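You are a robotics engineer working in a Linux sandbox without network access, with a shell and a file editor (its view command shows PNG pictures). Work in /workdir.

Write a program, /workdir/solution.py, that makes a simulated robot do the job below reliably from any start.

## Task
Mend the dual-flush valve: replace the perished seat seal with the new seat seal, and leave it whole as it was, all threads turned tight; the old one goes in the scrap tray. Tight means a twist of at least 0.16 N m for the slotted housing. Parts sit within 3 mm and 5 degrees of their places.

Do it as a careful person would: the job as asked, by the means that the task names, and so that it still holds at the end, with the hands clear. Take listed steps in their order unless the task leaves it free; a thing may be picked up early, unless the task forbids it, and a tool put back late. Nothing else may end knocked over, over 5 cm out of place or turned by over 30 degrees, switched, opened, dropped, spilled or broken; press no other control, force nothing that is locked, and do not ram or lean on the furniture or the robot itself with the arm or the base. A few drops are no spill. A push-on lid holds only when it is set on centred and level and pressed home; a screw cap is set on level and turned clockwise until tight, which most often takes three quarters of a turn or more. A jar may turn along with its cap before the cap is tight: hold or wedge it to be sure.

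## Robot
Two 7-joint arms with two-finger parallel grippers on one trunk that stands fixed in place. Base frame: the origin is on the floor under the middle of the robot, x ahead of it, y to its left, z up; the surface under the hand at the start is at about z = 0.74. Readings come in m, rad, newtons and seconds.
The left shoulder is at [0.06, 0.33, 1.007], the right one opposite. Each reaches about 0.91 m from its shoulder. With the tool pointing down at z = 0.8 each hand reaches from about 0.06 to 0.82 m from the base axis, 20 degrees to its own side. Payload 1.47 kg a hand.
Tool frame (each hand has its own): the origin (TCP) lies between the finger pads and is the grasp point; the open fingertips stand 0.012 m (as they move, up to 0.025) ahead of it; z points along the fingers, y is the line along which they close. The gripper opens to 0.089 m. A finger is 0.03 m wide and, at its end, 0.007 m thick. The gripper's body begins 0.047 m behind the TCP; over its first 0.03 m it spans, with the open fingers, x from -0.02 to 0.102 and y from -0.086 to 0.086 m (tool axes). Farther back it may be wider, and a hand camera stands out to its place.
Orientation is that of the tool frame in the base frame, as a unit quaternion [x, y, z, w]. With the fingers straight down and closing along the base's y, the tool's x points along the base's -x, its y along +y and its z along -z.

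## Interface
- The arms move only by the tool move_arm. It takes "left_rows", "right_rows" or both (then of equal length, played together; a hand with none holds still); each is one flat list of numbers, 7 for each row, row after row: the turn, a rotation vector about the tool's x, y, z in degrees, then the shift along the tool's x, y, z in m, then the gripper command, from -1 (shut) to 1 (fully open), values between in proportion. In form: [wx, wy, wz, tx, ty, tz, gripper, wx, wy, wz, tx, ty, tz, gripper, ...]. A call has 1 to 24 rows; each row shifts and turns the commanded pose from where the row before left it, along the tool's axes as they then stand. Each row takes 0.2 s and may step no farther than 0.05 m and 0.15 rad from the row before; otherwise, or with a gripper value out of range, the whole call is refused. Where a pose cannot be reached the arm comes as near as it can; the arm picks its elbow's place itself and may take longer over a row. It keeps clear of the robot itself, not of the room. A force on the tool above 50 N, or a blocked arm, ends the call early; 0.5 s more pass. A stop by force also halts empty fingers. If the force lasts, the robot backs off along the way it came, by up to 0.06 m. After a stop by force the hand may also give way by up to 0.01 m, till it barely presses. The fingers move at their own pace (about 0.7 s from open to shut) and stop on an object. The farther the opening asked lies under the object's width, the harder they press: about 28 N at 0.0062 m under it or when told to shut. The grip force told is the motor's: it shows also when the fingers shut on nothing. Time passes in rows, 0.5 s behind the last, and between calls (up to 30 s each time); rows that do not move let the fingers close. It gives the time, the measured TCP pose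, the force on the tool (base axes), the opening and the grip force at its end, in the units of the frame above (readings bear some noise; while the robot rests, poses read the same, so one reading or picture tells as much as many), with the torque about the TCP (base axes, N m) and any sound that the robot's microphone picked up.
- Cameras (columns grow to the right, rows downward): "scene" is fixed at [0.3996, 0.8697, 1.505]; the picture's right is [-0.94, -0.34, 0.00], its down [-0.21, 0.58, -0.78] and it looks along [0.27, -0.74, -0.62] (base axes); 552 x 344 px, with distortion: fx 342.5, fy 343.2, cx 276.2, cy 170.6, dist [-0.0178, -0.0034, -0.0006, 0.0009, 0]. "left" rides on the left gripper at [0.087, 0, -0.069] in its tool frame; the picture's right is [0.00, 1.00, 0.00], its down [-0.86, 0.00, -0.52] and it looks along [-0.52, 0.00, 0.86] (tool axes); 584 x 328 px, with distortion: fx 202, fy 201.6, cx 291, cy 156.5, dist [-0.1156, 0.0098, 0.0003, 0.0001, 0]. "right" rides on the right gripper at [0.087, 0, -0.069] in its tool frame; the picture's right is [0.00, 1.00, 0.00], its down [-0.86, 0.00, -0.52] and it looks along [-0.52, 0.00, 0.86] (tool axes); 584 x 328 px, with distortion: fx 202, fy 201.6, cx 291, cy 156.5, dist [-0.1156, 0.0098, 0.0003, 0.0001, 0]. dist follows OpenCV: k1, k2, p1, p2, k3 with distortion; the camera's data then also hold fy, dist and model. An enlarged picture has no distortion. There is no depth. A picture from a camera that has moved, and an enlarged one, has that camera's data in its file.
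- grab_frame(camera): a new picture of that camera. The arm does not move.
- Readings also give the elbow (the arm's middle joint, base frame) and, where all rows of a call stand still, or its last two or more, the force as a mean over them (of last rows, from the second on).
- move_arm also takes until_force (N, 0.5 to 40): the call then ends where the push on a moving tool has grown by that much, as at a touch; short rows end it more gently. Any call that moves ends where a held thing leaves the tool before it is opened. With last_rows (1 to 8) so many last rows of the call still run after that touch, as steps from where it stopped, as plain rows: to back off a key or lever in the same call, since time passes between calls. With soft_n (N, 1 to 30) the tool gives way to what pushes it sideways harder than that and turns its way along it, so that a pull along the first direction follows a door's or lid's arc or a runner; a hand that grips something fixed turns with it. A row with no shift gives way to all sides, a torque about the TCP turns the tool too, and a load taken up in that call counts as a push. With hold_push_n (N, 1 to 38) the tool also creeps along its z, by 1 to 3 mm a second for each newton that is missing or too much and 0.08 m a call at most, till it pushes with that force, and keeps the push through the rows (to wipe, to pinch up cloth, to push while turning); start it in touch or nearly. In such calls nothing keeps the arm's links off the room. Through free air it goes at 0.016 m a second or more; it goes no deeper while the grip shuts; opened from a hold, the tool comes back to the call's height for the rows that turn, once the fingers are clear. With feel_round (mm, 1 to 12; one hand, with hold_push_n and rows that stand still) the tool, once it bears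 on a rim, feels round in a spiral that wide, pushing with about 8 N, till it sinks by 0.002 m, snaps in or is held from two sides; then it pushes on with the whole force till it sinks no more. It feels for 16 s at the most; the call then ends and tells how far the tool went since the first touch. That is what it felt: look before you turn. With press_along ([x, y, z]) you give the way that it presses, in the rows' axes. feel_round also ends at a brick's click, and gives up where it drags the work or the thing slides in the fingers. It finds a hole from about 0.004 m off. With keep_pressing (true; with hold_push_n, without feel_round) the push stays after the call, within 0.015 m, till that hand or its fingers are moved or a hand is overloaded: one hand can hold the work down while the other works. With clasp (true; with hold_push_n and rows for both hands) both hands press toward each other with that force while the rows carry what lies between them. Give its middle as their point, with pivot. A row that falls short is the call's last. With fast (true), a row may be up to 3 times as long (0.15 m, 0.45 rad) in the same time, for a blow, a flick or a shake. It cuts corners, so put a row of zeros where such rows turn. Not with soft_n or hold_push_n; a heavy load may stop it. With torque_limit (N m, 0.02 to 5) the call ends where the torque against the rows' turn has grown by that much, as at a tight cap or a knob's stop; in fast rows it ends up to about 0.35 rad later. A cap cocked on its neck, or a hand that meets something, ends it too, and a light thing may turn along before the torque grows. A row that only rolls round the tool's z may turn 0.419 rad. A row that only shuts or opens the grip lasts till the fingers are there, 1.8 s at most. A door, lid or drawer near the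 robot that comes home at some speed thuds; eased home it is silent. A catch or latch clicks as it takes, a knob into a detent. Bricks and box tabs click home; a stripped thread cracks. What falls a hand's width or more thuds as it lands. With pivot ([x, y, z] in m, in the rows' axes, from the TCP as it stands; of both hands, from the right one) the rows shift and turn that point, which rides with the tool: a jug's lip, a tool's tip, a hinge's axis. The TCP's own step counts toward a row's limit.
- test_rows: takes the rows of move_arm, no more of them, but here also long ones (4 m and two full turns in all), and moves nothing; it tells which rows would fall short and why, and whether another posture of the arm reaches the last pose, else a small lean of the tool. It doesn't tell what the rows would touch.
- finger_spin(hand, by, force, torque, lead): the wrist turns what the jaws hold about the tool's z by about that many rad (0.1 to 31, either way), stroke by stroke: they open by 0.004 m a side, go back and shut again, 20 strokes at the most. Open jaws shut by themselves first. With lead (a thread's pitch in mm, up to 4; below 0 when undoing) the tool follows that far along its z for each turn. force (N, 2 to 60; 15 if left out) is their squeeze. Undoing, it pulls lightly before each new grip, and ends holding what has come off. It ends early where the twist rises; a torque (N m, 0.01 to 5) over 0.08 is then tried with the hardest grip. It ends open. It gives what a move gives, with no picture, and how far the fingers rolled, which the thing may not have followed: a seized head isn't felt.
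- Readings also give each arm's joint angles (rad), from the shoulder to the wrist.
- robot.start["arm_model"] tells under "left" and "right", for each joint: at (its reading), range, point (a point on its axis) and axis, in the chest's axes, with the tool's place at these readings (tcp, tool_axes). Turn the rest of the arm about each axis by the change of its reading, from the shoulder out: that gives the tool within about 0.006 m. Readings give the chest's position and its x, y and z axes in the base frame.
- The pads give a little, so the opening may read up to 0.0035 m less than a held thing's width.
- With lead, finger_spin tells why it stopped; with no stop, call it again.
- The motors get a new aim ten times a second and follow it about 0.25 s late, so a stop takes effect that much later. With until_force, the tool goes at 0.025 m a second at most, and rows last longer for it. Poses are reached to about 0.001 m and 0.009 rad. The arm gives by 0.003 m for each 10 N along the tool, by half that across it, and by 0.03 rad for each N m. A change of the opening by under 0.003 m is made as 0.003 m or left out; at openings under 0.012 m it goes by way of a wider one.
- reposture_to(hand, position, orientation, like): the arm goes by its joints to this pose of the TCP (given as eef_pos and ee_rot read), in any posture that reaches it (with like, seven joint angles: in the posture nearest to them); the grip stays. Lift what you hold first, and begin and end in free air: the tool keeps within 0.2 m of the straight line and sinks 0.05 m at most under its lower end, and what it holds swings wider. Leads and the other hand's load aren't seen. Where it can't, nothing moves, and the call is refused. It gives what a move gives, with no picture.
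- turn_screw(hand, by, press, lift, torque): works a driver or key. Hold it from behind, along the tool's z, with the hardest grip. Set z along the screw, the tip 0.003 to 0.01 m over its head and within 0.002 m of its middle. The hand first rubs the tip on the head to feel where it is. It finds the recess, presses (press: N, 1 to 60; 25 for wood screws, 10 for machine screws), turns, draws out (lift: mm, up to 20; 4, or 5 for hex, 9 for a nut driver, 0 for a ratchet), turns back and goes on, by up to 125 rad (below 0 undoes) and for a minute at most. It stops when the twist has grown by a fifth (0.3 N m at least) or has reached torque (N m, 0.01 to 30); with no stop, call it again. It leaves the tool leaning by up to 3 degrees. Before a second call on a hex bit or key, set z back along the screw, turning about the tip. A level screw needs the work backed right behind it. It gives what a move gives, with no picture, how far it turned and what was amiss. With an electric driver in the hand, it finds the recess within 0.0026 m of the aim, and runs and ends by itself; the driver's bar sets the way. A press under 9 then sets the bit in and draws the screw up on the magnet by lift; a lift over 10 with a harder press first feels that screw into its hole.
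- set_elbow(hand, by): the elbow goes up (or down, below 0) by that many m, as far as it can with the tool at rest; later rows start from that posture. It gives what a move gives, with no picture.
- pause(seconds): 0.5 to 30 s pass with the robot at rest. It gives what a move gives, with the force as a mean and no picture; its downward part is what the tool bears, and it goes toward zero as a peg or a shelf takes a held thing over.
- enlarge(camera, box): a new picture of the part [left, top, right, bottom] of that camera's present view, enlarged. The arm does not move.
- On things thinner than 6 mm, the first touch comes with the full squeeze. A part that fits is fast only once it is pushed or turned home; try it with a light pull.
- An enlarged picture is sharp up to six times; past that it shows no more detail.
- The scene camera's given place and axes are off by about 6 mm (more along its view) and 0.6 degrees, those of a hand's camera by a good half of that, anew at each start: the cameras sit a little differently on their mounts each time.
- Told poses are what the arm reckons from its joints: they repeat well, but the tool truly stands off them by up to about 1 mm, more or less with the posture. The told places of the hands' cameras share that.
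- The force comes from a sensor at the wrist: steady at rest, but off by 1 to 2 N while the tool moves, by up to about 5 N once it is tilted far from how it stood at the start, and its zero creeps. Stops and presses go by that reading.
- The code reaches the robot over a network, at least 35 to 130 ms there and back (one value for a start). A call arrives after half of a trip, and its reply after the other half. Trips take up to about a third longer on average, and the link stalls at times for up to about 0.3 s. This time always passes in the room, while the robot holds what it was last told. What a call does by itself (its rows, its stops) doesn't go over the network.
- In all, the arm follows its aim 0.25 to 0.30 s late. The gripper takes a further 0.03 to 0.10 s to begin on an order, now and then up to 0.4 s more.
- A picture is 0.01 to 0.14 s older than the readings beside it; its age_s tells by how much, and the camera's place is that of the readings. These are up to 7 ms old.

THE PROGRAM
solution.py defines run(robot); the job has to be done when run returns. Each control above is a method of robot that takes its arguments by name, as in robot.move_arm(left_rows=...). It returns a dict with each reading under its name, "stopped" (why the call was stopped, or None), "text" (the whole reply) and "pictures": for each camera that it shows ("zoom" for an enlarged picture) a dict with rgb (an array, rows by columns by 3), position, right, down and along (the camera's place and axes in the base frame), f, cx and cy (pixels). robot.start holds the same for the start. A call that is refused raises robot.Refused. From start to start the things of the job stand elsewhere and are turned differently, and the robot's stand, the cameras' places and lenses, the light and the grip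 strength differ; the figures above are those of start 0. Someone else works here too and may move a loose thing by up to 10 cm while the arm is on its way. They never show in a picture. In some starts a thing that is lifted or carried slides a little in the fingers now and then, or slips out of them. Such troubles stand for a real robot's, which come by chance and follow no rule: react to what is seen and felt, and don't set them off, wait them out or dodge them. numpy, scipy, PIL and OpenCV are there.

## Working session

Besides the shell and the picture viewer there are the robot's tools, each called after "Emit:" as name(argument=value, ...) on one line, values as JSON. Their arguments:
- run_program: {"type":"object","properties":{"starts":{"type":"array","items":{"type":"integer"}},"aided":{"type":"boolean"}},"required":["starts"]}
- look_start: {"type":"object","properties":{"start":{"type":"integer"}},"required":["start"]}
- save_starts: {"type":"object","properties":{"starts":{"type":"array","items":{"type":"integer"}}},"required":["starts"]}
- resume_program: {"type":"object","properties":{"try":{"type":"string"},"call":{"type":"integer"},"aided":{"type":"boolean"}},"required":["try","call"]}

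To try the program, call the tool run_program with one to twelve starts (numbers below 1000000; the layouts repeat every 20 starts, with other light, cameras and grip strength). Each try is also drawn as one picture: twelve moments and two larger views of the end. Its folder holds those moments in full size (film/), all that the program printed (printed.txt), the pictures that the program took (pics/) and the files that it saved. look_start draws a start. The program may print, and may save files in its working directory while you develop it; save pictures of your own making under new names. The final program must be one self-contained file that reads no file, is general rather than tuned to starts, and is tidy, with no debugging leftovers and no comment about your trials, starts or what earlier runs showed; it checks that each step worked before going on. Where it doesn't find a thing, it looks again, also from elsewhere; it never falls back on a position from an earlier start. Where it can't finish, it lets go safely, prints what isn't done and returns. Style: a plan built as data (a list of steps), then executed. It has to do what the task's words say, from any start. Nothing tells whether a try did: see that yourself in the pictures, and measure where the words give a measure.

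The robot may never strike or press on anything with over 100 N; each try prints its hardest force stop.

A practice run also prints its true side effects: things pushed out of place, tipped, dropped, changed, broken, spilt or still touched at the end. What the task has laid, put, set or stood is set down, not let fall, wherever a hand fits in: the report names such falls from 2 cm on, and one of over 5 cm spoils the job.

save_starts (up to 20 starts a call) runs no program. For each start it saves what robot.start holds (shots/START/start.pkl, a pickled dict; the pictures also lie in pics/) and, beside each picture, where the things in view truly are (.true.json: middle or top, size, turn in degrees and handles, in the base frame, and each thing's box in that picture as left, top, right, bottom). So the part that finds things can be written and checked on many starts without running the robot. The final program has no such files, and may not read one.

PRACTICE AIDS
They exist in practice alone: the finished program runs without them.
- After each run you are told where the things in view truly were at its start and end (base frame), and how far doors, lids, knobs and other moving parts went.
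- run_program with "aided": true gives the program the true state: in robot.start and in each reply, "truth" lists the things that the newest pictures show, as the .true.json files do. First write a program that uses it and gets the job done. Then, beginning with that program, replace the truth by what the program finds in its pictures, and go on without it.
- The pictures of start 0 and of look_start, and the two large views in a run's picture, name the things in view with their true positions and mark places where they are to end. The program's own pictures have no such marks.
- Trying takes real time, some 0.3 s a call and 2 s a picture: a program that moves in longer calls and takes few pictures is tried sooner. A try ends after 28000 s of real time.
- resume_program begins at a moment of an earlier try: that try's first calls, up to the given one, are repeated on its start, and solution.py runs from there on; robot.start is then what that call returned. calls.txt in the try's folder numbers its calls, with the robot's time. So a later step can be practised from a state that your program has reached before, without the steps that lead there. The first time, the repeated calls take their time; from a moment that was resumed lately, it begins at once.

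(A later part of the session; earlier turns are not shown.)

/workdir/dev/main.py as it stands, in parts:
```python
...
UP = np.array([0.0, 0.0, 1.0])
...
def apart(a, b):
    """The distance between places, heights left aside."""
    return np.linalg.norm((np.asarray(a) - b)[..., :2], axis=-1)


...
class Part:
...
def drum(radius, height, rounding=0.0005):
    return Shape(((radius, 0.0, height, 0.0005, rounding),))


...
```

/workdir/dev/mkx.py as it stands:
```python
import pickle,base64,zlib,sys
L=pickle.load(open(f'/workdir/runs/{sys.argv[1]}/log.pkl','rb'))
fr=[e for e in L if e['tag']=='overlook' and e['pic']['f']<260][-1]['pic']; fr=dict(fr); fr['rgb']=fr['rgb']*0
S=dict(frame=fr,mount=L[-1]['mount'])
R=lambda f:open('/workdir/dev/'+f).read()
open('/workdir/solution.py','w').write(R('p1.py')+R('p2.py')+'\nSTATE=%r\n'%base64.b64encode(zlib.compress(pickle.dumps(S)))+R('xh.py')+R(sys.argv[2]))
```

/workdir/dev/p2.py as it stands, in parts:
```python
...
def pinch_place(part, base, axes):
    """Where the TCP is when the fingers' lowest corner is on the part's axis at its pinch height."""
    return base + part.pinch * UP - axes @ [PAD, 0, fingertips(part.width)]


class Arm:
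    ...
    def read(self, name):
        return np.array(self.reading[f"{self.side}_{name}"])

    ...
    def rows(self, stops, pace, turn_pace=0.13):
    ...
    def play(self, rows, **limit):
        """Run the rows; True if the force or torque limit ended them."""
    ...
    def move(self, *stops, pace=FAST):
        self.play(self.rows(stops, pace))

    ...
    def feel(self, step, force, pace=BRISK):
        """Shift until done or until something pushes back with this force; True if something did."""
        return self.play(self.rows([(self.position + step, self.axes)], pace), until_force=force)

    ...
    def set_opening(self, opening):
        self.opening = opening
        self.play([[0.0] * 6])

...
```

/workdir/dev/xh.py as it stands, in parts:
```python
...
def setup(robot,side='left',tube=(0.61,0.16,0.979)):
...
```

```bash
cd /workdir && cat > dev/x3.py <<'E'
def run(robot):
    job,arm,show,tol=setup(robot)
    part=Part("perished seat seal", "brown", drum(0.024, 0.008), -0.158, 0.048, -0.0065, 0.041)
    base=job.tube+part.seat*UP; axes=arm.axes; pos=pinch_place(part,base,axes); arm.set_opening(0.062)
    for rep in range(6):
      for sq,pace in ((0.0445,0.0499),(0.041,0.0499),(0.036,0.0499),(0.030,0.0499),(0.0445,0.1),(0.041,0.1),(0.036,0.1)):
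        arm.move((pos+0.004*UP,axes)); arm.feel(pos-arm.position,4); tol(lambda:arm.set_opening(sq))
        tol(lambda:arm.move((pos+0.012*UP,axes),pace=0.006)); show('high',part,1); d0=show.d; g0=arm.read('gripper_force'); t0=show.t and show.t[0]['tilt']
        try: arm.play(arm.rows([(arm.position+0.249*UP if pace<0.05 else arm.position+0.299*UP,axes)],pace),**({'fast':True} if pace>0.05 else {}))
        except Mishap: print('  alarm',end='')
        b=show('off',part,1)
        print(' ',sq,pace,'gf',g0,'before',d0,t0,'slide',np.round(show.d-d0,1) if len(d0) and len(show.d) else None,'gap',arm.gap,'gf',arm.read('gripper_force'),show.t and show.t[0]['tilt'])
        if len(b) and apart(b,job.tube)>0.02: return
        if len(b) and b[2]>0.97:
            p=arm.position+job.tube+0.004*UP-b
            arm.move((p,axes)); tol(lambda:arm.move((p-0.02*UP,axes),pace=0.005))
            tol(lambda:arm.move((p-0.149*UP,axes),pace=0.03)); tol(lambda:arm.feel(-0.014*UP,2.5,0.003))
        arm.set_opening(0.062)
E
python3 dev/mkx.py 017_start20 x3.py
```

```text
(no output)
```

Emit:
resume_program(try="017_start20", call=178, aided=true)

```text
start 20: the program crashed; ended at 465 s after 141 calls; force stops 0; side effects: dv worn is still touched; picture: runs/022_start20/film.png
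truly, at the start (base frame, m): new seat seal middle [0.623, 0.455, 0.76], turned -83.0 degrees; stop collar middle [0.61, 0.16, 0.934], turned -90.0 degrees; slotted housing middle [0.61, 0.16, 0.865], turned -90.0 degrees; top cap middle [0.61, 0.16, 0.974], turned -90.0 degrees; scrap top [0.612, -0.101, 0.744], turned -57.0 degrees
truly, at the end (base frame, m): new seat seal middle [0.623, 0.455, 0.76], turned -83.0 degrees; lift disc middle [0.29, -0.28, 0.748], turned -142.0 degrees; half-flush float middle [0.312, -0.161, 0.76], turned -136.0 degrees; stop collar middle [0.352, -0.041, 0.749], turned -124.0 degrees; slotted housing middle [0.451, -0.281, 0.8], turned -116.0 degrees; top cap middle [0.452, 0.021, 0.751], turned -111.0 degrees; perished seat seal middle [0.609, 0.16, 1.1], turned -80.0 degrees; scrap top [0.612, -0.101, 0.744], turned -57.0 degrees; repair stand middle [0.61, 0.16, 0.859], turned -90.0 degrees; dual-flush valve leaflet middle [0.883, 0.263, 0.873], turned -91.0 degrees
  alarm  0.0445 0.0499 gf 8.4 before [-0.8  0.1  7.1] 2 slide [ 0.8 -0.1 -2.4] gap 0.0439 gf 0.7 2
  alarm  0.041 0.0499 gf 22.1 before [0.  0.2 6.5] 2 slide [-0.3 -0.1 -4.5] gap 0.0408 gf 2.2 1
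  0.036 0.0499 gf 22.7 before [-0.8 -0.3  7.7] 3 slide [-0.1  1.  -2.7] gap 0.0384 gf 3.8 2
  0.03 0.0499 gf 23.2 before [-0.9  0.4  8.6] 5 slide [-0.2  0.1 -2.2] gap 0.0331 gf 9.2 5
  0.0445 0.1 gf 8.6 before [0.1 0.6 6.4] 0 slide [-0.2 -0.7 -3.8] gap 0.0439 gf 1.3 0
  0.041 0.1 gf 22.3 before [0.1 1.1 6.1] 0 slide [-1.8 -0.7 -3. ] gap 0.0404 gf 2.4 0
  0.036 0.1 gf 22.8 before [-0.8  0.5  6.9] 0 slide [ 0.2 -0.7 -2.1] gap 0.0376 gf 4.4 0
  alarm  0.0445 0.0499 gf 6.8 before [-0.   0.8  7.7] 1 slide [-0.9 -0.3 -4.5] gap 0.0444 gf 0.7 0
  0.041 0.0499 gf 17.9 before [-1.1 -0.4  7.6] 3 slide [ 0.4  0.6 -1.2] gap 0.04 gf 2.5 3
  0.036 0.0499 gf 21.9 before [-1.3  0.8  6.2] 1 slide [ 0.1 -0.5 -3.5] gap 0.036 gf 4.7 0
  0.03 0.0499 gf 22.9 before [-1.9  0.5  7.8] 3 slide [ 1.   0.3 -3.3] gap 0.0329 gf 8.4 1
  0.0445 0.1 gf 6.6 before [-1.2  0.3  6.3] 1 slide [-0.8 -1.  -5.3] gap 0.0444 gf 0.8 4
Traceback (most recent call last):
  File "solution.py", line 1202, in run
    arm.move((p,axes)); tol(lambda:arm.move((p-0.02*UP,axes),pace=0.005))
    ~~~~~~~~^^^^^^^^^^
  File "solution.py", line 451, in move
    self.play(self.rows(stops, pace))
    ~~~~~~~~~^^^^^^^^^^^^^^^^^^^^^^^^
  File "solution.py", line 447, in play
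    raise Mishap(why or "a pose was out of reach")
<run_path>.Mishap: stopped in row 1 (left hand): the held thing left the tool; the commanded pose is now the measured one
```

```bash
cd /workdir; sed 's/alarm//' runs/022_start20/printed.txt | sort -s -k2,2 -k1,1 | cut -c1-150; grep -c alarm runs/022_start20/printed.txt
```

```text
    ~~~~~~~~^^^^^^^^^^
    ~~~~~~~~~^^^^^^^^^^^^^^^^^^^^^^^^
  File "<frozen runpy>", line 203, in _run_module_as_main
  File "<frozen runpy>", line 88, in _run_code
  File "solution.py", line 1202, in run
  File "solution.py", line 451, in move
  File "solution.py", line 447, in play
Traceback (most recent call last):
<run_path>.Mishap: stopped in row 1 (left hand): the held thing left the tool; the commanded pose is now the measured one
    arm.move((p,axes)); tol(lambda:arm.move((p-0.02*UP,axes),pace=0.005))
3
```

```bash
cd /workdir && sed -i 's/for rep in range(6)/for rep in range(15)/; s/for sq,pace in (.*):/for sq,pace in ((0.039,0.0499),(0.036,0.0499),(0.032,0.0499)):/' dev/x3.py && python3 dev/mkx.py 017_start20 x3.py
```

```text
(no output)
```

Emit:
resume_program(try="017_start20", call=178, aided=true)

```text
start 20: the program crashed; ended at 825 s after 433 calls; force stops 0; side effects: dv worn was dropped, not set down; picture: runs/023_start20/film.png
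truly, at the start (base frame, m): new seat seal middle [0.623, 0.455, 0.76], turned -83.0 degrees; stop collar middle [0.61, 0.16, 0.934], turned -90.0 degrees; slotted housing middle [0.61, 0.16, 0.865], turned -90.0 degrees; top cap middle [0.61, 0.16, 0.974], turned -90.0 degrees; scrap top [0.612, -0.101, 0.744], turned -57.0 degrees
truly, at the end (base frame, m): new seat seal middle [0.623, 0.455, 0.76], turned -83.0 degrees; lift disc middle [0.29, -0.28, 0.748], turned -142.0 degrees; half-flush float middle [0.312, -0.161, 0.76], turned -136.0 degrees; stop collar middle [0.352, -0.041, 0.749], turned -124.0 degrees; slotted housing middle [0.451, -0.281, 0.8], turned -116.0 degrees; top cap middle [0.452, 0.021, 0.751], turned -111.0 degrees; perished seat seal middle [0.538, -0.043, 0.752], turned -93.0 degrees; scrap top [0.612, -0.101, 0.744], turned -57.0 degrees; repair stand middle [0.61, 0.16, 0.859], turned -90.0 degrees; dual-flush valve leaflet middle [0.883, 0.263, 0.873], turned -91.0 degrees; scrap tray middle [0.612, -0.101, 0.757], turned -57.0 degrees; new seal board middle [0.613, 0.454, 0.75], turned -83.0 degrees

  0.036 0.0499 gf 22.9 before [1.  0.1 7.5] 1 slide [ 0.6 -0.2 -0.2] gap 0.0376 gf 4.2 1
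  0.032 0.0499 gf 23.0 before [-0.5  0.3  7.4] 0 slide [-0.6  0.5 -2.9] gap 0.0336 gf 5.3 1
  0.039 0.0499 gf 22.4 before [-0.8 -0.   6.8] 2 slide [-0.1  0.9 -1.6] gap 0.0384 gf 3.2 2
  0.036 0.0499 gf 22.1 before [ 0.6 -0.1  6.9] 0 slide [ 0.1  0.5 -3.5] gap 0.0372 gf 3.8 1
  0.032 0.0499 gf 22.8 before [0.9 0.4 7.1] 1 slide [-0.8 -0.3 -2.4] gap 0.034 gf 7.1 1
  0.039 0.0499 gf 21.7 before [-0.5 -0.2  8.8] 4 slide [-0.3  0.  -2.5] gap 0.0384 gf 3.8 5
  0.036 0.0499 gf 22.4 before [0.4 0.6 8.1] 2 slide [ 0.   0.  -4.5] gap 0.0376 gf 4.3 1
  0.032 0.0499 gf 23.1 before [-1.   0.4  7.7] 3 slide [ 0.6  0.1 -2.1] gap 0.0343 gf 7.2 3
  0.039 0.0499 gf 21.9 before [-0.9 -0.4  7.6] 1 slide [ 0.1  0.5 -1.9] gap 0.0379 gf 4.1 1
  alarm  0.036 0.0499 gf 22.6 before [ 0.3 -0.4  7.9] 2 slide [  -0.5    0.8 -259.8] gap 0.0376 gf 0.0 5
  0.032 0.0499 gf 22.7 before [ 1.6 -0.3  8.3] 2 slide [-0.4  0.9 -3.2] gap 0.034 gf 7.2 1
  alarm  0.039 0.0499 gf 22.4 before [-1.  -0.5  7.2] 1 slide [ 2.000e-01  1.300e+00 -2.606e+02] gap 0.0384 gf 0.2 0
  0.036 0.0499 gf 23.0 before [ 0.  -0.7  7.6] 3 slide [-1.4  1.3 -2.6] gap 0.0376 gf 3.9 0
  0.032 0.0499 gf 22.5 before [0.  0.3 7.8] 2 slide [ 0.3 -0.2 -1.7] gap 0.034 gf 7.9 1
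  alarm  0.039 0.0499 gf 23.1 before [-1.5  0.4  7. ] 0 slide [   0.4   -1.  -261.2] gap 0.0391 gf 0.1 0
  0.036 0.0499 gf 22.8 before [ 1.5 -0.1  6.4] 0 slide [-0.2  0.1 -3. ] gap 0.0372 gf 4.6 1
  0.032 0.0499 gf 22.9 before [-0.2 -0.2  6.4] 0 slide [-0.5  0.1 -4.3] gap 0.034 gf 7.2 4
  0.039 0.0499 gf 21.8 before [-0.9  0.   7.6] 1 slide [-0.4 -0.1 -2.8] gap 0.0379 gf 3.1 1
  0.036 0.0499 gf 22.4 before [0.6 0.5 6.9] 2 slide [-0.5 -0.8 -5.1] gap 0.0312 gf 10.4 1
Traceback (most recent call last):
  File "solution.py", line 1202, in run
    arm.move((p,axes)); tol(lambda:arm.move((p-0.02*UP,axes),pace=0.005))
    ~~~~~~~~^^^^^^^^^^
  File "solution.py", line 451, in move
    self.play(self.rows(stops, pace))
    ~~~~~~~~~^^^^^^^^^^^^^^^^^^^^^^^^
  File "solution.py", line 447, in play
    raise Mishap(why or "a pose was out of reach")
<run_path>.Mishap: stopped in row 1 (left hand): the held thing left the tool; the commanded pose is now the measured one
```

```bash
cd /workdir; sed 's/  alarm//' runs/023_start20/printed.txt | sort -s -k1,1 | sed 's/before \[[^]]*\]//' | cut -c1-150; grep -c alarm runs/023_start20/printed.txt
```

```text
    arm.move((p,axes)); tol(lambda:arm.move((p-0.02*UP,axes),pace=0.005))
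    raise Mishap(why or "a pose was out of reach")
    self.play(self.rows(stops, pace))
    ~~~~~~~~^^^^^^^^^^
    ~~~~~~~~~^^^^^^^^^^^^^^^^^^^^^^^^
  0.032 0.0499 gf 22.7  4 slide [-0.4  0.5 -1.7] gap 0.0348 gf 7.0 5
  0.032 0.0499 gf 23.1  2 slide [ 0.4  0.4 -1.7] gap 0.034 gf 7.1 1
  0.032 0.0499 gf 22.6  0 slide [-0.1  0.3 -1.5] gap 0.034 gf 6.8 0
  0.032 0.0499 gf 22.4  2 slide [-0.4 -0.1 -2.3] gap 0.0343 gf 7.7 2
  0.032 0.0499 gf 23.4  3 slide [-0.7  0.1 -3.2] gap 0.034 gf 7.0 1
  0.032 0.0499 gf 22.6  0 slide [-0.4 -0.1 -1.6] gap 0.0343 gf 6.8 0
  0.032 0.0499 gf 23.0  0 slide [-0.6  0.5 -2.9] gap 0.0336 gf 5.3 1
  0.032 0.0499 gf 22.8  1 slide [-0.8 -0.3 -2.4] gap 0.034 gf 7.1 1
  0.032 0.0499 gf 23.1  3 slide [ 0.6  0.1 -2.1] gap 0.0343 gf 7.2 3
  0.032 0.0499 gf 22.7  2 slide [-0.4  0.9 -3.2] gap 0.034 gf 7.2 1
  0.032 0.0499 gf 22.5  2 slide [ 0.3 -0.2 -1.7] gap 0.034 gf 7.9 1
  0.032 0.0499 gf 22.9  0 slide [-0.5  0.1 -4.3] gap 0.034 gf 7.2 4
  0.036 0.0499 gf 22.7  0 slide [ 0.  -0.5 -2.9] gap 0.0379 gf 4.0 0
  0.036 0.0499 gf 22.9  1 slide [ 0.5 -1.1 -2.8] gap 0.0376 gf 4.3 1
  0.036 0.0499 gf 22.7  0 slide [  0.1  -0.7 -10.1] gap 0.0376 gf 4.4 1
  0.036 0.0499 gf 22.8  3 slide [  -1.6   -0.3 -258.9] gap 0.036 gf 0.1 5
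  0.036 0.0499 gf 22.7  1 slide [ 0.4 -0.3 -2.3] gap 0.0376 gf 3.7 1
  0.036 0.0499 gf 23.3  2 slide [-0.5  0.2 -6.9] gap 0.036 gf 14.6 1
  0.036 0.0499 gf 22.9  1 slide [ 0.6 -0.2 -0.2] gap 0.0376 gf 4.2 1
  0.036 0.0499 gf 22.1  0 slide [ 0.1  0.5 -3.5] gap 0.0372 gf 3.8 1
  0.036 0.0499 gf 22.4  2 slide [ 0.   0.  -4.5] gap 0.0376 gf 4.3 1
  0.036 0.0499 gf 22.6  2 slide [  -0.5    0.8 -259.8] gap 0.0376 gf 0.0 5
  0.036 0.0499 gf 23.0  3 slide [-1.4  1.3 -2.6] gap 0.0376 gf 3.9 0
  0.036 0.0499 gf 22.8  0 slide [-0.2  0.1 -3. ] gap 0.0372 gf 4.6 1
  0.036 0.0499 gf 22.4  2 slide [-0.5 -0.8 -5.1] gap 0.0312 gf 10.4 1
  0.039 0.0499 gf 22.6  0 slide [ 0.6  0.1 -4.2] gap 0.0389 gf 4.1 0
  0.039 0.0499 gf 22.6  0 slide [-0.6  0.  -3.3] gap 0.0384 gf 3.8 1
  0.039 0.0499 gf 22.9  6 slide [-0.9 -0.5 -2.4] gap 0.0384 gf 3.9 6
  0.039 0.0499 gf 22.8  2 slide [-0.9 -0.3 -3.4] gap 0.0379 gf 3.9 1
  0.039 0.0499 gf 22.1  0 slide [-0.4 -0.1 -3.7] gap 0.0384 gf 3.5 0
  0.039 0.0499 gf 22.4  3 slide [-0.2  0.3 -2.2] gap 0.0379 gf 4.2 3
  0.039 0.0499 gf 22.8  5 slide [  -0.4   -0.3 -260.8] gap 0.0415 gf 0.0 0
  0.039 0.0499 gf 22.4  2 slide [-0.1  0.9 -1.6] gap 0.0384 gf 3.2 2
  0.039 0.0499 gf 21.7  4 slide [-0.3  0.  -2.5] gap 0.0384 gf 3.8 5
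  0.039 0.0499 gf 21.9  1 slide [ 0.1  0.5 -1.9] gap 0.0379 gf 4.1 1
  0.039 0.0499 gf 22.4  1 slide [ 2.000e-01  1.300e+00 -2.606e+02] gap 0.0384 gf 0.2 0
  0.039 0.0499 gf 23.1  0 slide [   0.4   -1.  -261.2] gap 0.0391 gf 0.1 0
  0.039 0.0499 gf 21.8  1 slide [-0.4 -0.1 -2.8] gap 0.0379 gf 3.1 1
  File "<frozen runpy>", line 203, in _run_module_as_main
  File "<frozen runpy>", line 88, in _run_code
  File "solution.py", line 1202, in run
  File "solution.py", line 451, in move
  File "solution.py", line 447, in play
<run_path>.Mishap: stopped in row 1 (left hand): the held thing left the tool; the commanded pose is now the measured one
Traceback (most recent call last):
7
```

```bash
cd /workdir && sed -i 's/for rep in range(15)/for rep in range(18)/; s/for sq,pace in (.*):/for sq,pace in ((0.030,0.0499),(0.026,0.0499),(0.0,0.0499)):/; s/            arm.move((p,axes)); tol/            tol(lambda:arm.move((p,axes))); show("back",part,1); print("     back",show.d,show.t and show.t[0]["tilt"]) if not len(show.d) or abs(show.d[2]-d0[2])>6 else 0; tol/' dev/x3.py && python3 dev/mkx.py 017_start20 x3.py && cat dev/x3.py
```

```text
def run(robot):
    job,arm,show,tol=setup(robot)
    part=Part("perished seat seal", "brown", drum(0.024, 0.008), -0.158, 0.048, -0.0065, 0.041)
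    base=job.tube+part.seat*UP; axes=arm.axes; pos=pinch_place(part,base,axes); arm.set_opening(0.062)
    for rep in range(18):
      for sq,pace in ((0.030,0.0499),(0.026,0.0499),(0.0,0.0499)):
        arm.move((pos+0.004*UP,axes)); arm.feel(pos-arm.position,4); tol(lambda:arm.set_opening(sq))
        tol(lambda:arm.move((pos+0.012*UP,axes),pace=0.006)); show('high',part,1); d0=show.d; g0=arm.read('gripper_force'); t0=show.t and show.t[0]['tilt']
        try: arm.play(arm.rows([(arm.position+0.249*UP if pace<0.05 else arm.position+0.299*UP,axes)],pace),**({'fast':True} if pace>0.05 else {}))
        except Mishap: print('  alarm',end='')
        b=show('off',part,1)
        print(' ',sq,pace,'gf',g0,'before',d0,t0,'slide',np.round(show.d-d0,1) if len(d0) and len(show.d) else None,'gap',arm.gap,'gf',arm.read('gripper_force'),show.t and show.t[0]['tilt'])
        if len(b) and apart(b,job.tube)>0.02: return
        if len(b) and b[2]>0.97:
            p=arm.position+job.tube+0.004*UP-b
            tol(lambda:arm.move((p,axes))); show("back",part,1); print("     back",show.d,show.t and show.t[0]["tilt"]) if not len(show.d) or abs(show.d[2]-d0[2])>6 else 0; tol(lambda:arm.move((p-0.02*UP,axes),pace=0.005))
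            tol(lambda:arm.move((p-0.149*UP,axes),pace=0.03)); tol(lambda:arm.feel(-0.014*UP,2.5,0.003))
        arm.set_opening(0.062)
```

Emit:
resume_program(try="017_start20", call=178, aided=true)

```text
start 20: the program ran to its end; ended at 348 s after 49 calls; force stops 2, the hardest at 50 N; side effects: dv worn was dropped, not set down; picture: runs/024_start20/film.png
truly, at the start (base frame, m): new seat seal middle [0.623, 0.455, 0.76], turned -83.0 degrees; stop collar middle [0.61, 0.16, 0.934], turned -90.0 degrees; slotted housing middle [0.61, 0.16, 0.865], turned -90.0 degrees; top cap middle [0.61, 0.16, 0.974], turned -90.0 degrees; scrap top [0.612, -0.101, 0.744], turned -57.0 degrees
truly, at the end (base frame, m): new seat seal middle [0.623, 0.455, 0.76], turned -83.0 degrees; lift disc middle [0.29, -0.28, 0.748], turned -142.0 degrees; half-flush float middle [0.312, -0.161, 0.76], turned -136.0 degrees; ballast ring middle [0.47, 0.539, 0.746], turned -46.0 degrees; stop collar middle [0.352, -0.041, 0.749], turned -124.0 degrees; slotted housing middle [0.451, -0.281, 0.8], turned -116.0 degrees; top cap middle [0.452, 0.021, 0.751], turned -111.0 degrees; perished seat seal middle [0.659, 0.156, 0.78], turned 172.0 degrees; scrap top [0.612, -0.101, 0.744], turned -57.0 degrees; repair stand middle [0.604, 0.162, 0.859], turned -90.0 degrees; dual-flush valve leaflet middle [0.883, 0.263, 0.873], turned -91.0 degrees; scrap tray middle [0.612, -0.101, 0.757], turned -57.0 degrees; new seal board middle [0.613, 0.454, 0.75], turned -83.0 degrees
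  0.03 0.0499 gf 22.8 before [-0.3  0.4  7.8] 0 slide [ 0.4  0.3 -2.8] gap 0.0329 gf 8.5 0
  0.026 0.0499 gf 22.9 before [-0.   0.2  7.1] 1 slide [ 0.5  0.  -1.7] gap 0.0304 gf 13.4 1
  0.0 0.0499 gf 22.9 before [-0.1  0.3  6.7] 2 slide [ 0.6 -0.3 -2.9] gap 0.0281 gf 21.2 2
  alarm  alarm  alarm  alarm  0.03 0.0499 gf 23.3 before [ 52.4  -4.3 -38.2] 54 slide [-10.   -0.1 -63.4] gap 0.0295 gf 0.2 54
```

```bash
cd /workdir; R=$(ls -d runs/* | tail -1); echo $R; grep slide $R/printed.txt | sed 's/  alarm//g' | sort -s -k1,1 | sed 's/before \[[^]]*\]//' | cut -c1-150; grep -c alarm $R/printed.txt; grep -B1 back $R/printed.txt
```

```text
runs/024_start20
  0.0 0.0499 gf 22.9  2 slide [ 0.6 -0.3 -2.9] gap 0.0281 gf 21.2 2
  0.026 0.0499 gf 22.9  1 slide [ 0.5  0.  -1.7] gap 0.0304 gf 13.4 1
  0.03 0.0499 gf 22.8  0 slide [ 0.4  0.3 -2.8] gap 0.0329 gf 8.5 0
  0.03 0.0499 gf 23.3  54 slide [-10.   -0.1 -63.4] gap 0.0295 gf 0.2 54
1
```

```bash
cd /workdir && cat > dev/x3.py <<'E'
def run(robot):
    job,arm,show,tol=setup(robot)
    part=Part("perished seat seal", "brown", drum(0.024, 0.008), -0.158, 0.048, -0.0065, 0.041)
    base=job.tube+part.seat*UP; axes=arm.axes; pos=pinch_place(part,base,axes); arm.set_opening(0.062)
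    for rep in range(18):
      for sq,pace in ((0.030,0.0499),(0.026,0.0499),(0.0,0.0499)):
        arm.move((pos+0.004*UP,axes)); arm.feel(pos-arm.position,4); tol(lambda:arm.set_opening(sq))
        tol(lambda:arm.move((pos+0.012*UP,axes),pace=0.006)); show('high',part,1); d0=show.d; g0=arm.read('gripper_force'); t0=show.t and show.t[0]['tilt']
        try: arm.play(arm.rows([(arm.position+0.249*UP,axes)],pace))
        except Mishap: print('  alarm',end='')
        b=show('off',part,1)
        print(' ',sq,pace,'gf',g0,'before',d0,t0,'slide',np.round(show.d-d0,1) if len(d0) and len(show.d) else None,'gap',arm.gap,'gf',arm.read('gripper_force'),show.t and show.t[0]['tilt'])
        if len(b) and apart(b,job.tube)>0.02: return
        if len(b) and b[2]>0.97:
            p=arm.position+job.tube+0.004*UP-b; d1=show.d
            tol(lambda:arm.move((p,axes))); tol(lambda:arm.set_opening(0.039)); show("back",part,1)
            if not len(show.d) or abs(show.d[2]-d1[2])>2: print("     back",show.d,show.t and show.t[0]["tilt"])
            tol(lambda:arm.feel(-0.02*UP,4))
            tol(lambda:arm.move((p-0.149*UP,axes),pace=0.03)); tol(lambda:arm.feel(-0.014*UP,2.5,0.003))
        arm.set_opening(0.062)
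E
python3 dev/mkx.py 017_start20 x3.py
```

```text
(no output)
```

Emit:
resume_program(try="017_start20", call=178, aided=true)

```text
start 20: the program ran to its end; ended at 1114 s after 758 calls; force stops 1, the hardest at 50 N; side effects: dv worn was dropped, not set down; picture: runs/025_start20/film.png
truly, at the start (base frame, m): new seat seal middle [0.623, 0.455, 0.76], turned -83.0 degrees; stop collar middle [0.61, 0.16, 0.934], turned -90.0 degrees; slotted housing middle [0.61, 0.16, 0.865], turned -90.0 degrees; top cap middle [0.61, 0.16, 0.974], turned -90.0 degrees; scrap top [0.612, -0.101, 0.744], turned -57.0 degrees
truly, at the end (base frame, m): new seat seal middle [0.623, 0.455, 0.76], turned -83.0 degrees; lift disc middle [0.29, -0.28, 0.748], turned -142.0 degrees; half-flush float middle [0.312, -0.161, 0.76], turned -136.0 degrees; ballast ring middle [0.47, 0.539, 0.746], turned -46.0 degrees; stop collar middle [0.352, -0.041, 0.749], turned -124.0 degrees; slotted housing middle [0.451, -0.281, 0.8], turned -116.0 degrees; top cap middle [0.452, 0.021, 0.751], turned -111.0 degrees; perished seat seal middle [0.612, 0.16, 0.827], turned 6.0 degrees; scrap top [0.612, -0.101, 0.744], turned -57.0 degrees; repair stand middle [0.61, 0.16, 0.859], turned -90.0 degrees; scrap tray middle [0.612, -0.101, 0.757], turned -57.0 degrees; dual-flush valve leaflet middle [0.883, 0.263, 0.873], turned -91.0 degrees; new seal board middle [0.613, 0.454, 0.75], turned -83.0 degrees
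0.6  7.3] 0 slide [ 0.4 -0.6 -1.7] gap 0.0304 gf 12.7 1
     back [-6.00e-01 -1.00e-01 -1.57e+02] 0
  0.0 0.0499 gf 23.1 before [ 0.4 -0.5  7.4] 3 slide [ 0.   1.1 -2.3] gap 0.0281 gf 20.3 2
     back [  -0.5   -0.2 -157. ] 0
  0.03 0.0499 gf 22.9 before [0.2 0.4 8.9] 3 slide [ 0.2 -0.1 -1.5] gap 0.0329 gf 9.4 3
     back [   0.9    0.2 -152.5] 5
  0.026 0.0499 gf 22.6 before [-0.2 -0.2  7.4] 2 slide [ 0.1  0.4 -1.3] gap 0.0307 gf 13.2 2
     back [   2.     0.8 -153.7] 6
  0.0 0.0499 gf 23.0 before [ 0.7 -0.1  7.2] 2 slide [-0.5  1.2 -2.6] gap 0.0271 gf 21.8 1
     back [   0.9    1.4 -158. ] 0
  0.03 0.0499 gf 22.9 before [-0.1  0.4  6.6] 0 slide [ 0.9 -0.4 -1.7] gap 0.0331 gf 7.6 0
     back [  -1.2    0.5 -154.3] 8
  0.026 0.0499 gf 23.0 before [-0.8  0.4  9. ] 5 slide [ 0.2 -0.3 -0.9] gap 0.0307 gf 12.7 6
     back [   0.5    2.4 -147.1] 20
  0.0 0.0499 gf 22.4 before [-0.2 -0.2  7.4] 2 slide [ 0.2  0.2 -1.8] gap 0.0281 gf 21.2 2
     back [   0.2   -0.9 -156. ] 0
  0.03 0.0499 gf 23.0 before [ 1.  -0.2  8. ] 0 slide [-0.1  0.3 -3.6] gap 0.0329 gf 9.0 0
     back [   3.9    0.2 -155.6] 7
  0.026 0.0499 gf 22.9 before [1.4 0.2 7.8] 3 slide [-0.4  0.4 -1. ] gap 0.0307 gf 13.0 2
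     back [   3.9    1.6 -152.9] 8
  0.0 0.0499 gf 23.0 before [-0.1 -0.5  6.7] 1 slide [-0.9  0.5 -3.7] gap 0.0276 gf 21.1 1
     back [  -0.6   -0.7 -160.3] 0
  0.03 0.0499 gf 23.2 before [ 1.4 -0.1  7.3] 2 slide [-0.4  0.2 -1.7] gap 0.0331 gf 8.8 1
     back [   1.5    0.9 -156.5] 0
  0.026 0.0499 gf 23.1 before [-0.6 -1.   7.2] 2 slide [ 0.9  1.3 -2.2] gap 0.0304 gf 12.1 1
     back [ 4.400e+00  1.000e-01 -1.545e+02] 9
  0.0 0.0499 gf 22.8 before [ 2.4 -0.1  9.4] 8 slide [ 0.6  0.1 -2.9] gap 0.0281 gf 21.7 8
     back [   3.1    0.5 -155.9] 0
  0.03 0.0499 gf 23.0 before [0.3 0.1 7.9] 3 slide [ 0.8  0.3 -2.1] gap 0.0329 gf 9.2 3
     back [  -0.8    0.4 -155.8] 0
  0.026 0.0499 gf 22.3 before [0.3 0.4 6.7] 1 slide [-0.1  0.  -1.6] gap 0.03 gf 12.8 1
     back [  -0.6   -0.6 -156.1] 0
  0.0 0.0499 gf 22.3 before [-1.2  0.5  6.9] 1 slide [ 0.6  0.1 -3.3] gap 0.0276 gf 21.2 1
     back [  -2.4    1.  -156.1] 8
  0.03 0.0499 gf 22.9 before [-0.1  0.1  7.3] 0 slide [ 0.5  0.5 -2.4] gap 0.0329 gf 9.1 0
     back [   0.2   -0.2 -157.2] 0
  0.026 0.0499 gf 23.2 before [-0.2 -0.1  8.1] 0 slide [ 1.3  0.1 -2. ] gap 0.03 gf 14.4 0
     back [   4.8   -0.6 -153.3] 8
  0.0 0.0499 gf 23.2 before [1.8 0.2 9.4] 6 slide [ 0.7  0.1 -4.4] gap 0.0276 gf 22.4 6
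     back [   6.5    1.  -154.3] 8
```

```bash
cd /workdir; R=$(ls -d runs/* | tail -1); echo $R; grep slide $R/printed.txt | sed 's/  alarm//g' | sort -s -k1,1 | sed 's/before \[[^]]*\]//; s/0.0499 gf [0-9.]*//' | cut -c1-150; grep -c alarm $R/printed.txt; grep -B1 back $R/printed.txt
```

```text
runs/025_start20
  0.0   0 slide [ 0.3  0.2 -2.5] gap 0.0276 gf 20.8 0
  0.0   0 slide [ 0.2  0.3 -2.9] gap 0.0276 gf 21.1 1
  0.0   2 slide [ 0.1  0.4 -3.9] gap 0.0276 gf 20.8 1
  0.0   0 slide [ 0.1  0.1 -4.4] gap 0.0281 gf 20.3 1
  0.0   2 slide [ 0.6 -0.4 -2.1] gap 0.0283 gf 21.5 3
  0.0   2 slide [-0.7 -0.2 -3. ] gap 0.0281 gf 21.1 1
  0.0   3 slide [ 0.1 -0.7 -2.4] gap 0.0276 gf 20.2 4
  0.0   0 slide [ 0.5  0.2 -1.8] gap 0.0281 gf 20.5 1
  0.0   0 slide [ 0.7  0.1 -2.6] gap 0.0281 gf 20.7 1
  0.0   3 slide [-0.4  0.3 -2.8] gap 0.0276 gf 21.6 2
  0.0   0 slide [ 1.  -0.3 -2.7] gap 0.0276 gf 21.3 0
  0.0   3 slide [ 0.   1.1 -2.3] gap 0.0281 gf 20.3 2
  0.0   2 slide [-0.5  1.2 -2.6] gap 0.0271 gf 21.8 1
  0.0   2 slide [ 0.2  0.2 -1.8] gap 0.0281 gf 21.2 2
  0.0   1 slide [-0.9  0.5 -3.7] gap 0.0276 gf 21.1 1
  0.0   8 slide [ 0.6  0.1 -2.9] gap 0.0281 gf 21.7 8
  0.0   1 slide [ 0.6  0.1 -3.3] gap 0.0276 gf 21.2 1
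  0.0   6 slide [ 0.7  0.1 -4.4] gap 0.0276 gf 22.4 6
  0.026   4 slide [ 0.  -0.5 -2.2] gap 0.0304 gf 12.1 3
  0.026   1 slide [ 0.   0.3 -1.7] gap 0.0304 gf 12.6 1
  0.026   0 slide [ 0.7  0.9 -1.6] gap 0.0304 gf 12.6 1
  0.026   0 slide [ 0.1  0.6 -1.3] gap 0.03 gf 13.2 0
  0.026   1 slide [-0.3  0.8 -2.2] gap 0.0304 gf 12.1 1
  0.026   1 slide [ 0.7  0.  -1. ] gap 0.0307 gf 13.0 1
  0.026   3 slide [ 0.4  0.8 -1.4] gap 0.0304 gf 12.7 2
  0.026   3 slide [-0.4 -0.7 -1.9] gap 0.0304 gf 13.2 3
  0.026   0 slide [-0.1 -0.2 -1.5] gap 0.03 gf 13.7 1
  0.026   3 slide [-0.3  0.1 -1.6] gap 0.03 gf 13.3 1
  0.026   2 slide [ 0.5  0.5 -1.7] gap 0.0307 gf 12.5 1
  0.026   0 slide [ 0.4 -0.6 -1.7] gap 0.0304 gf 12.7 1
  0.026   2 slide [ 0.1  0.4 -1.3] gap 0.0307 gf 13.2 2
  0.026   5 slide [ 0.2 -0.3 -0.9] gap 0.0307 gf 12.7 6
  0.026   3 slide [-0.4  0.4 -1. ] gap 0.0307 gf 13.0 2
  0.026   2 slide [ 0.9  1.3 -2.2] gap 0.0304 gf 12.1 1
  0.026   1 slide [-0.1  0.  -1.6] gap 0.03 gf 12.8 1
  0.026   0 slide [ 1.3  0.1 -2. ] gap 0.03 gf 14.4 0
  0.03   0 slide [ 0.4  0.3 -2.8] gap 0.0329 gf 8.5 0
  0.03   1 slide [-0.2  0.  -1.9] gap 0.0331 gf 9.3 1
  0.03   0 slide [-0.6 -0.6 -2.1] gap 0.0329 gf 9.2 0
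  0.03   1 slide [-0.4 -0.6 -1. ] gap 0.0329 gf 8.9 1
  0.03   0 slide [ 0.3  0.  -1.4] gap 0.0331 gf 8.4 0
  0.03   0 slide [-0.3 -0.6 -0.6] gap 0.0329 gf 9.6 1
  0.03   0 slide [-0.8 -0.1 -2.3] gap 0.0324 gf 8.9 0
  0.03   0 slide [ 0.5  0.  -1.8] gap 0.0329 gf 8.6 0
  0.03   1 slide [ 0.   0.7 -1.6] gap 0.0331 gf 8.2 2
  0.03   0 slide [ 0.4  0.  -0.6] gap 0.0331 gf 8.9 1
  0.03   0 slide [ 0.1  0.3 -1.7] gap 0.0324 gf 9.1 1
  0.03   0 slide [ 0.5 -0.1 -1.1] gap 0.0331 gf 8.2 1
  0.03   3 slide [ 0.2 -0.1 -1.5] gap 0.0329 gf 9.4 3
  0.03   0 slide [ 0.9 -0.4 -1.7] gap 0.0331 gf 7.6 0
  0.03   0 slide [-0.1  0.3 -3.6] gap 0.0329 gf 9.0 0
  0.03   2 slide [-0.4  0.2 -1.7] gap 0.0331 gf 8.8 1
  0.03   3 slide [ 0.8  0.3 -2.1] gap 0.0329 gf 9.2 3
  0.03   0 slide [ 0.5  0.5 -2.4] gap 0.0329 gf 9.1 0
1
  0.03 0.0499 gf 22.8 before [-0.3  0.4  7.8] 0 slide [ 0.4  0.3 -2.8] gap 0.0329 gf 8.5 0
     back [ 1.000e-01 -1.000e-01 -1.565e+02] 0
  0.026 0.0499 gf 22.8 before [0.2 0.4 8. ] 4 slide [ 0.  -0.5 -2.2] gap 0.0304 gf 12.1 3
     back [  -0.9   -0.7 -156.1] 0
  0.0 0.0499 gf 22.6 before [-0.3 -0.   7.3] 0 slide [ 0.3  0.2 -2.5] gap 0.0276 gf 20.8 0
     back [   0.2   -1.1 -155.3] 5
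  0.03 0.0499 gf 23.3 before [-0.3  0.1  8. ] 1 slide [-0.2  0.  -1.9] gap 0.0331 gf 9.3 1
     back [  -0.8    2.1 -154.5] 5
  0.026 0.0499 gf 22.7 before [ 0.5 -0.   6.7] 1 slide [ 0.   0.3 -1.7] gap 0.0304 gf 12.6 1
     back [   0.2    0.3 -157.4] 0
  0.0 0.0499 gf 22.3 before [-1.3  0.4  7.1] 0 slide [ 0.2  0.3 -2.9] gap 0.0276 gf 21.1 1
     back [   0.8    1.8 -156.8] 6
  0.03 0.0499 gf 22.9 before [1.1 0.5 7.4] 0 slide [-0.6 -0.6 -2.1] gap 0.0329 gf 9.2 0
     back [ 3.000e-01  1.000e-01 -1.565e+02] 0
  0.026 0.0499 gf 22.4 before [ 0.2 -0.4  6.2] 0 slide [ 0.7  0.9 -1.6] gap 0.0304 gf 12.6 1
     back [   0.8    0.3 -156.9] 0
  0.0 0.0499 gf 22.8 before [ 0.4 -0.3  8.3] 2 slide [ 0.1  0.4 -3.9] gap 0.0276 gf 20.8 1
     back [-3.000e-01 -1.000e-01 -1.568e+02] 4
  0.03 0.0499 gf 22.6 before [0.5 0.8 6.7] 1 slide [-0.4 -0.6 -1. ] gap 0.0329 gf 8.9 1
     back [ 3.000e-01 -1.000e-01 -1.564e+02] 0
  0.026 0.0499 gf 22.9 before [ 0.5 -0.   6.4] 0 slide [ 0.1  0.6 -1.3] gap 0.03 gf 13.2 0
     back [   1.5    0.8 -155.9] 5
  0.0 0.0499 gf 23.0 before [0.6 0.3 7.7] 0 slide [ 0.1  0.1 -4.4] gap 0.0281 gf 20.3 1
     back [   0.2    0.6 -158.9] 0
  0.03 0.0499 gf 22.9 before [ 0.6 -0.   6.9] 0 slide [ 0.3  0.  -1.4] gap 0.0331 gf 8.4 0
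     back [-0.000e+00 -1.000e-01 -1.568e+02] 0
  0.026 0.0499 gf 22.4 before [-0.9 -0.4  6.9] 1 slide [-0.3  0.8 -2.2] gap 0.0304 gf 12.1 1
     back [  -0.8    2.1 -157.6] 0
  0.0 0.0499 gf 23.0 before [0.6 0.2 7.6] 2 slide [ 0.6 -0.4 -2.1] gap 0.0283 gf 21.5 3
     back [   1.5   -0.5 -157. ] 0
  0.03 0.0499 gf 22.2 before [0.  0.6 6.6] 0 slide [-0.3 -0.6 -0.6] gap 0.0329 gf 9.6 1
     back [   1.8   -0.  -154.7] 8
  alarm  0.026 0.0499 gf 22.5 before [0.1 0.4 6.7] 1 slide [ 0.7  0.  -1. ] gap 0.0307 gf 13.0 1
     back [   1.2    0.7 -155.7] 0
  0.0 0.0499 gf 22.4 before [0.  0.1 7.3] 2 slide [-0.7 -0.2 -3. ] gap 0.0281 gf 21.1 1
     back [   0.4    0.5 -157.9] 0
  0.03 0.0499 gf 22.6 before [-0.1  0.   7. ] 0 slide [-0.8 -0.1 -2.3] gap 0.0324 gf 8.9 0
     back [  -0.6    0.5 -157.7] 0
  0.026 0.0499 gf 22.7 before [-0.4 -0.2  8.3] 3 slide [ 0.4  0.8 -1.4] gap 0.0304 gf 12.7 2
     back [   2.6    1.1 -153.6] 5
  0.0 0.0499 gf 22.8 before [1.1 0.6 8. ] 3 slide [ 0.1 -0.7 -2.4] gap 0.0276 gf 20.2 4
     back [   0.8   -0.2 -156.1] 0
  0.03 0.0499 gf 22.6 before [-0.5  0.6  6.8] 0 slide [ 0.5  0.  -1.8] gap 0.0329 gf 8.6 0
     back [   0.3    0.3 -156.8] 0
  0.026 0.0499 gf 22.6 before [1.2 0.9 7.5] 3 slide [-0.4 -0.7 -1.9] gap 0.0304 gf 13.2 3
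     back [   1.5    1.5 -156.8] 0
  0.0 0.0499 gf 22.8 before [ 1.  -0.3  7.1] 0 slide [ 0.5  0.2 -1.8] gap 0.0281 gf 20.5 1
     back [   1.7   -0.4 -156. ] 0
  0.03 0.0499 gf 22.8 before [0.7 0.2 7.4] 1 slide [ 0.   0.7 -1.6] gap 0.0331 gf 8.2 2
     back [   1.1    1.1 -156.1] 0
  0.026 0.0499 gf 23.0 before [-0.4  0.4  6.5] 0 slide [-0.1 -0.2 -1.5] gap 0.03 gf 13.7 1
     back [  -0.3   -0.9 -157.1] 0
  0.0 0.0499 gf 23.4 before [0.4 0.4 6.8] 0 slide [ 0.7  0.1 -2.6] gap 0.0281 gf 20.7 1
     back [   1.5    0.3 -156.3] 5
  0.03 0.0499 gf 22.4 before [0.6 0.3 6.5] 0 slide [ 0.4  0.  -0.6] gap 0.0331 gf 8.9 1
     back [   1.7    1.1 -156.3] 0
  0.026 0.0499 gf 22.7 before [0.9 0.2 7.8] 3 slide [-0.3  0.1 -1.6] gap 0.03 gf 13.3 1
     back [   3.    -0.3 -153.6] 8
  0.0 0.0499 gf 22.5 before [1.3 0.  8.6] 3 slide [-0.4  0.3 -2.8] gap 0.0276 gf 21.6 2
     back [   1.     0.8 -156.5] 0
  0.03 0.0499 gf 22.4 before [0.3 0.3 6.5] 0 slide [ 0.1  0.3 -1.7] gap 0.0324 gf 9.1 1
     back [   0.3    0.9 -157.4] 0
  0.026 0.0499 gf 22.8 before [-0.4 -0.2  7.5] 2 slide [ 0.5  0.5 -1.7] gap 0.0307 gf 12.5 1
     back [  -0.    -0.4 -155.7] 0
  0.0 0.0499 gf 23.0 before [0.  0.5 6.5] 0 slide [ 1.  -0.3 -2.7] gap 0.0276 gf 21.3 0
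     back [   0.5   -0.  -158.5] 0
  0.03 0.0499 gf 23.2 before [-0.4  0.3  7. ] 0 slide [ 0.5 -0.1 -1.1] gap 0.0331 gf 8.2 1
     back [  -0.9    0.3 -156.6] 0
  0.026 0.0499 gf 22.8 before [-0.9  0.6  7.3] 0 slide [ 0.4 -0.6 -1.7] gap 0.0304 gf 12.7 1
     back [-6.00e-01 -1.00e-01 -1.57e+02] 0
  0.0 0.0499 gf 23.1 before [ 0.4 -0.5  7.4] 3 slide [ 0.   1.1 -2.3] gap 0.0281 gf 20.3 2
     back [  -0.5   -0.2 -157. ] 0
  0.03 0.0499 gf 22.9 before [0.2 0.4 8.9] 3 slide [ 0.2 -0.1 -1.5] gap 0.0329 gf 9.4 3
     back [   0.9    0.2 -152.5] 5
  0.026 0.0499 gf 22.6 before [-0.2 -0.2  7.4] 2 slide [ 0.1  0.4 -1.3] gap 0.0307 gf 13.2 2
     back [   2.     0.8 -153.7] 6
  0.0 0.0499 gf 23.0 before [ 0.7 -0.1  7.2] 2 slide [-0.5  1.2 -2.6] gap 0.0271 gf 21.8 1
     back [   0.9    1.4 -158. ] 0
  0.03 0.0499 gf 22.9 before [-0.1  0.4  6.6] 0 slide [ 0.9 -0.4 -1.7] gap 0.0331 gf 7.6 0
     back [  -1.2    0.5 -154.3] 8
  0.026 0.0499 gf 23.0 before [-0.8  0.4  9. ] 5 slide [ 0.2 -0.3 -0.9] gap 0.0307 gf 12.7 6
     back [   0.5    2.4 -147.1] 20
  0.0 0.0499 gf 22.4 before [-0.2 -0.2  7.4] 2 slide [ 0.2  0.2 -1.8] gap 0.0281 gf 21.2 2
     back [   0.2   -0.9 -156. ] 0
  0.03 0.0499 gf 23.0 before [ 1.  -0.2  8. ] 0 slide [-0.1  0.3 -3.6] gap 0.0329 gf 9.0 0
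     back [   3.9    0.2 -155.6] 7
  0.026 0.0499 gf 22.9 before [1.4 0.2 7.8] 3 slide [-0.4  0.4 -1. ] gap 0.0307 gf 13.0 2
     back [   3.9    1.6 -152.9] 8
  0.0 0.0499 gf 23.0 before [-0.1 -0.5  6.7] 1 slide [-0.9  0.5 -3.7] gap 0.0276 gf 21.1 1
     back [  -0.6   -0.7 -160.3] 0
  0.03 0.0499 gf 23.2 before [ 1.4 -0.1  7.3] 2 slide [-0.4  0.2 -1.7] gap 0.0331 gf 8.8 1
     back [   1.5    0.9 -156.5] 0
  0.026 0.0499 gf 23.1 before [-0.6 -1.   7.2] 2 slide [ 0.9  1.3 -2.2] gap 0.0304 gf 12.1 1
     back [ 4.400e+00  1.000e-01 -1.545e+02] 9
  0.0 0.0499 gf 22.8 before [ 2.4 -0.1  9.4] 8 slide [ 0.6  0.1 -2.9] gap 0.0281 gf 21.7 8
     back [   3.1    0.5 -155.9] 0
  0.03 0.0499 gf 23.0 before [0.3 0.1 7.9] 3 slide [ 0.8  0.3 -2.1] gap 0.0329 gf 9.2 3
     back [  -0.8    0.4 -155.8] 0
  0.026 0.0499 gf 22.3 before [0.3 0.4 6.7] 1 slide [-0.1  0.  -1.6] gap 0.03 gf 12.8 1
     back [  -0.6   -0.6 -156.1] 0
  0.0 0.0499 gf 22.3 before [-1.2  0.5  6.9] 1 slide [ 0.6  0.1 -3.3] gap 0.0276 gf 21.2 1
     back [  -2.4    1.  -156.1] 8
  0.03 0.0499 gf 22.9 before [-0.1  0.1  7.3] 0 slide [ 0.5  0.5 -2.4] gap 0.0329 gf 9.1 0
     back [   0.2   -0.2 -157.2] 0
  0.026 0.0499 gf 23.2 before [-0.2 -0.1  8.1] 0 slide [ 1.3  0.1 -2. ] gap 0.03 gf 14.4 0
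     back [   4.8   -0.6 -153.3] 8
  0.0 0.0499 gf 23.2 before [1.8 0.2 9.4] 6 slide [ 0.7  0.1 -4.4] gap 0.0276 gf 22.4 6
     back [   6.5    1.  -154.3] 8
```

```bash
cd /workdir && cat > dev/x5.py <<'E'
def run(robot):
    job,arm,show,tol=setup(robot)
    part=Part("new seat seal", "orange", drum(0.024, 0.008), -0.158, 0.048, -0.006, 0.041)
    base=np.array([0.623,0.455,0.756]); axes=arm.axes; pos=pinch_place(part,base,axes); arm.set_opening(0.064)
    rng=np.random.default_rng(1); out=[]
    for rep in range(8):
      for sq,pace in ((0.041,0.04),(0.037,0.04),(0.033,0.04),(0.033,0.004),(0.0445,0.04)):
        e=np.append(rng.normal(0,0.0007,2),0)
        arm.move((pos+e+0.004*UP,axes)); arm.feel(pos+e-arm.position,4); b=show('pre',part,1); t00=show.t[0]['tilt']; tol(lambda:arm.set_opening(sq))
        show('closed',part,1); d0=show.d; g0=arm.gap; t0=show.t and show.t[0]['tilt']
        try: arm.play(arm.rows([(arm.position+(0.039 if pace>0.01 else 0.016)*UP,axes)],pace))
        except Mishap: pass
        b=show('off',part,1)
        print(sq,pace,'pre',t00,'gap',g0,'tilt',t0,'rel',show.d,'gap',arm.gap,'gf',arm.read('gripper_force'),'tilt',show.t and show.t[0]['tilt'])
        if apart(b,base)>0.015: return
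        if b[2]>0.765:
            p=arm.position+base-b
            tol(lambda:arm.move((p+0.009*UP,axes))); tol(lambda:arm.feel(-0.011*UP,3,0.003))
        arm.set_opening(0.064)
E
python3 dev/mkx.py 017_start20 x5.py
```

```text
(no output)
```

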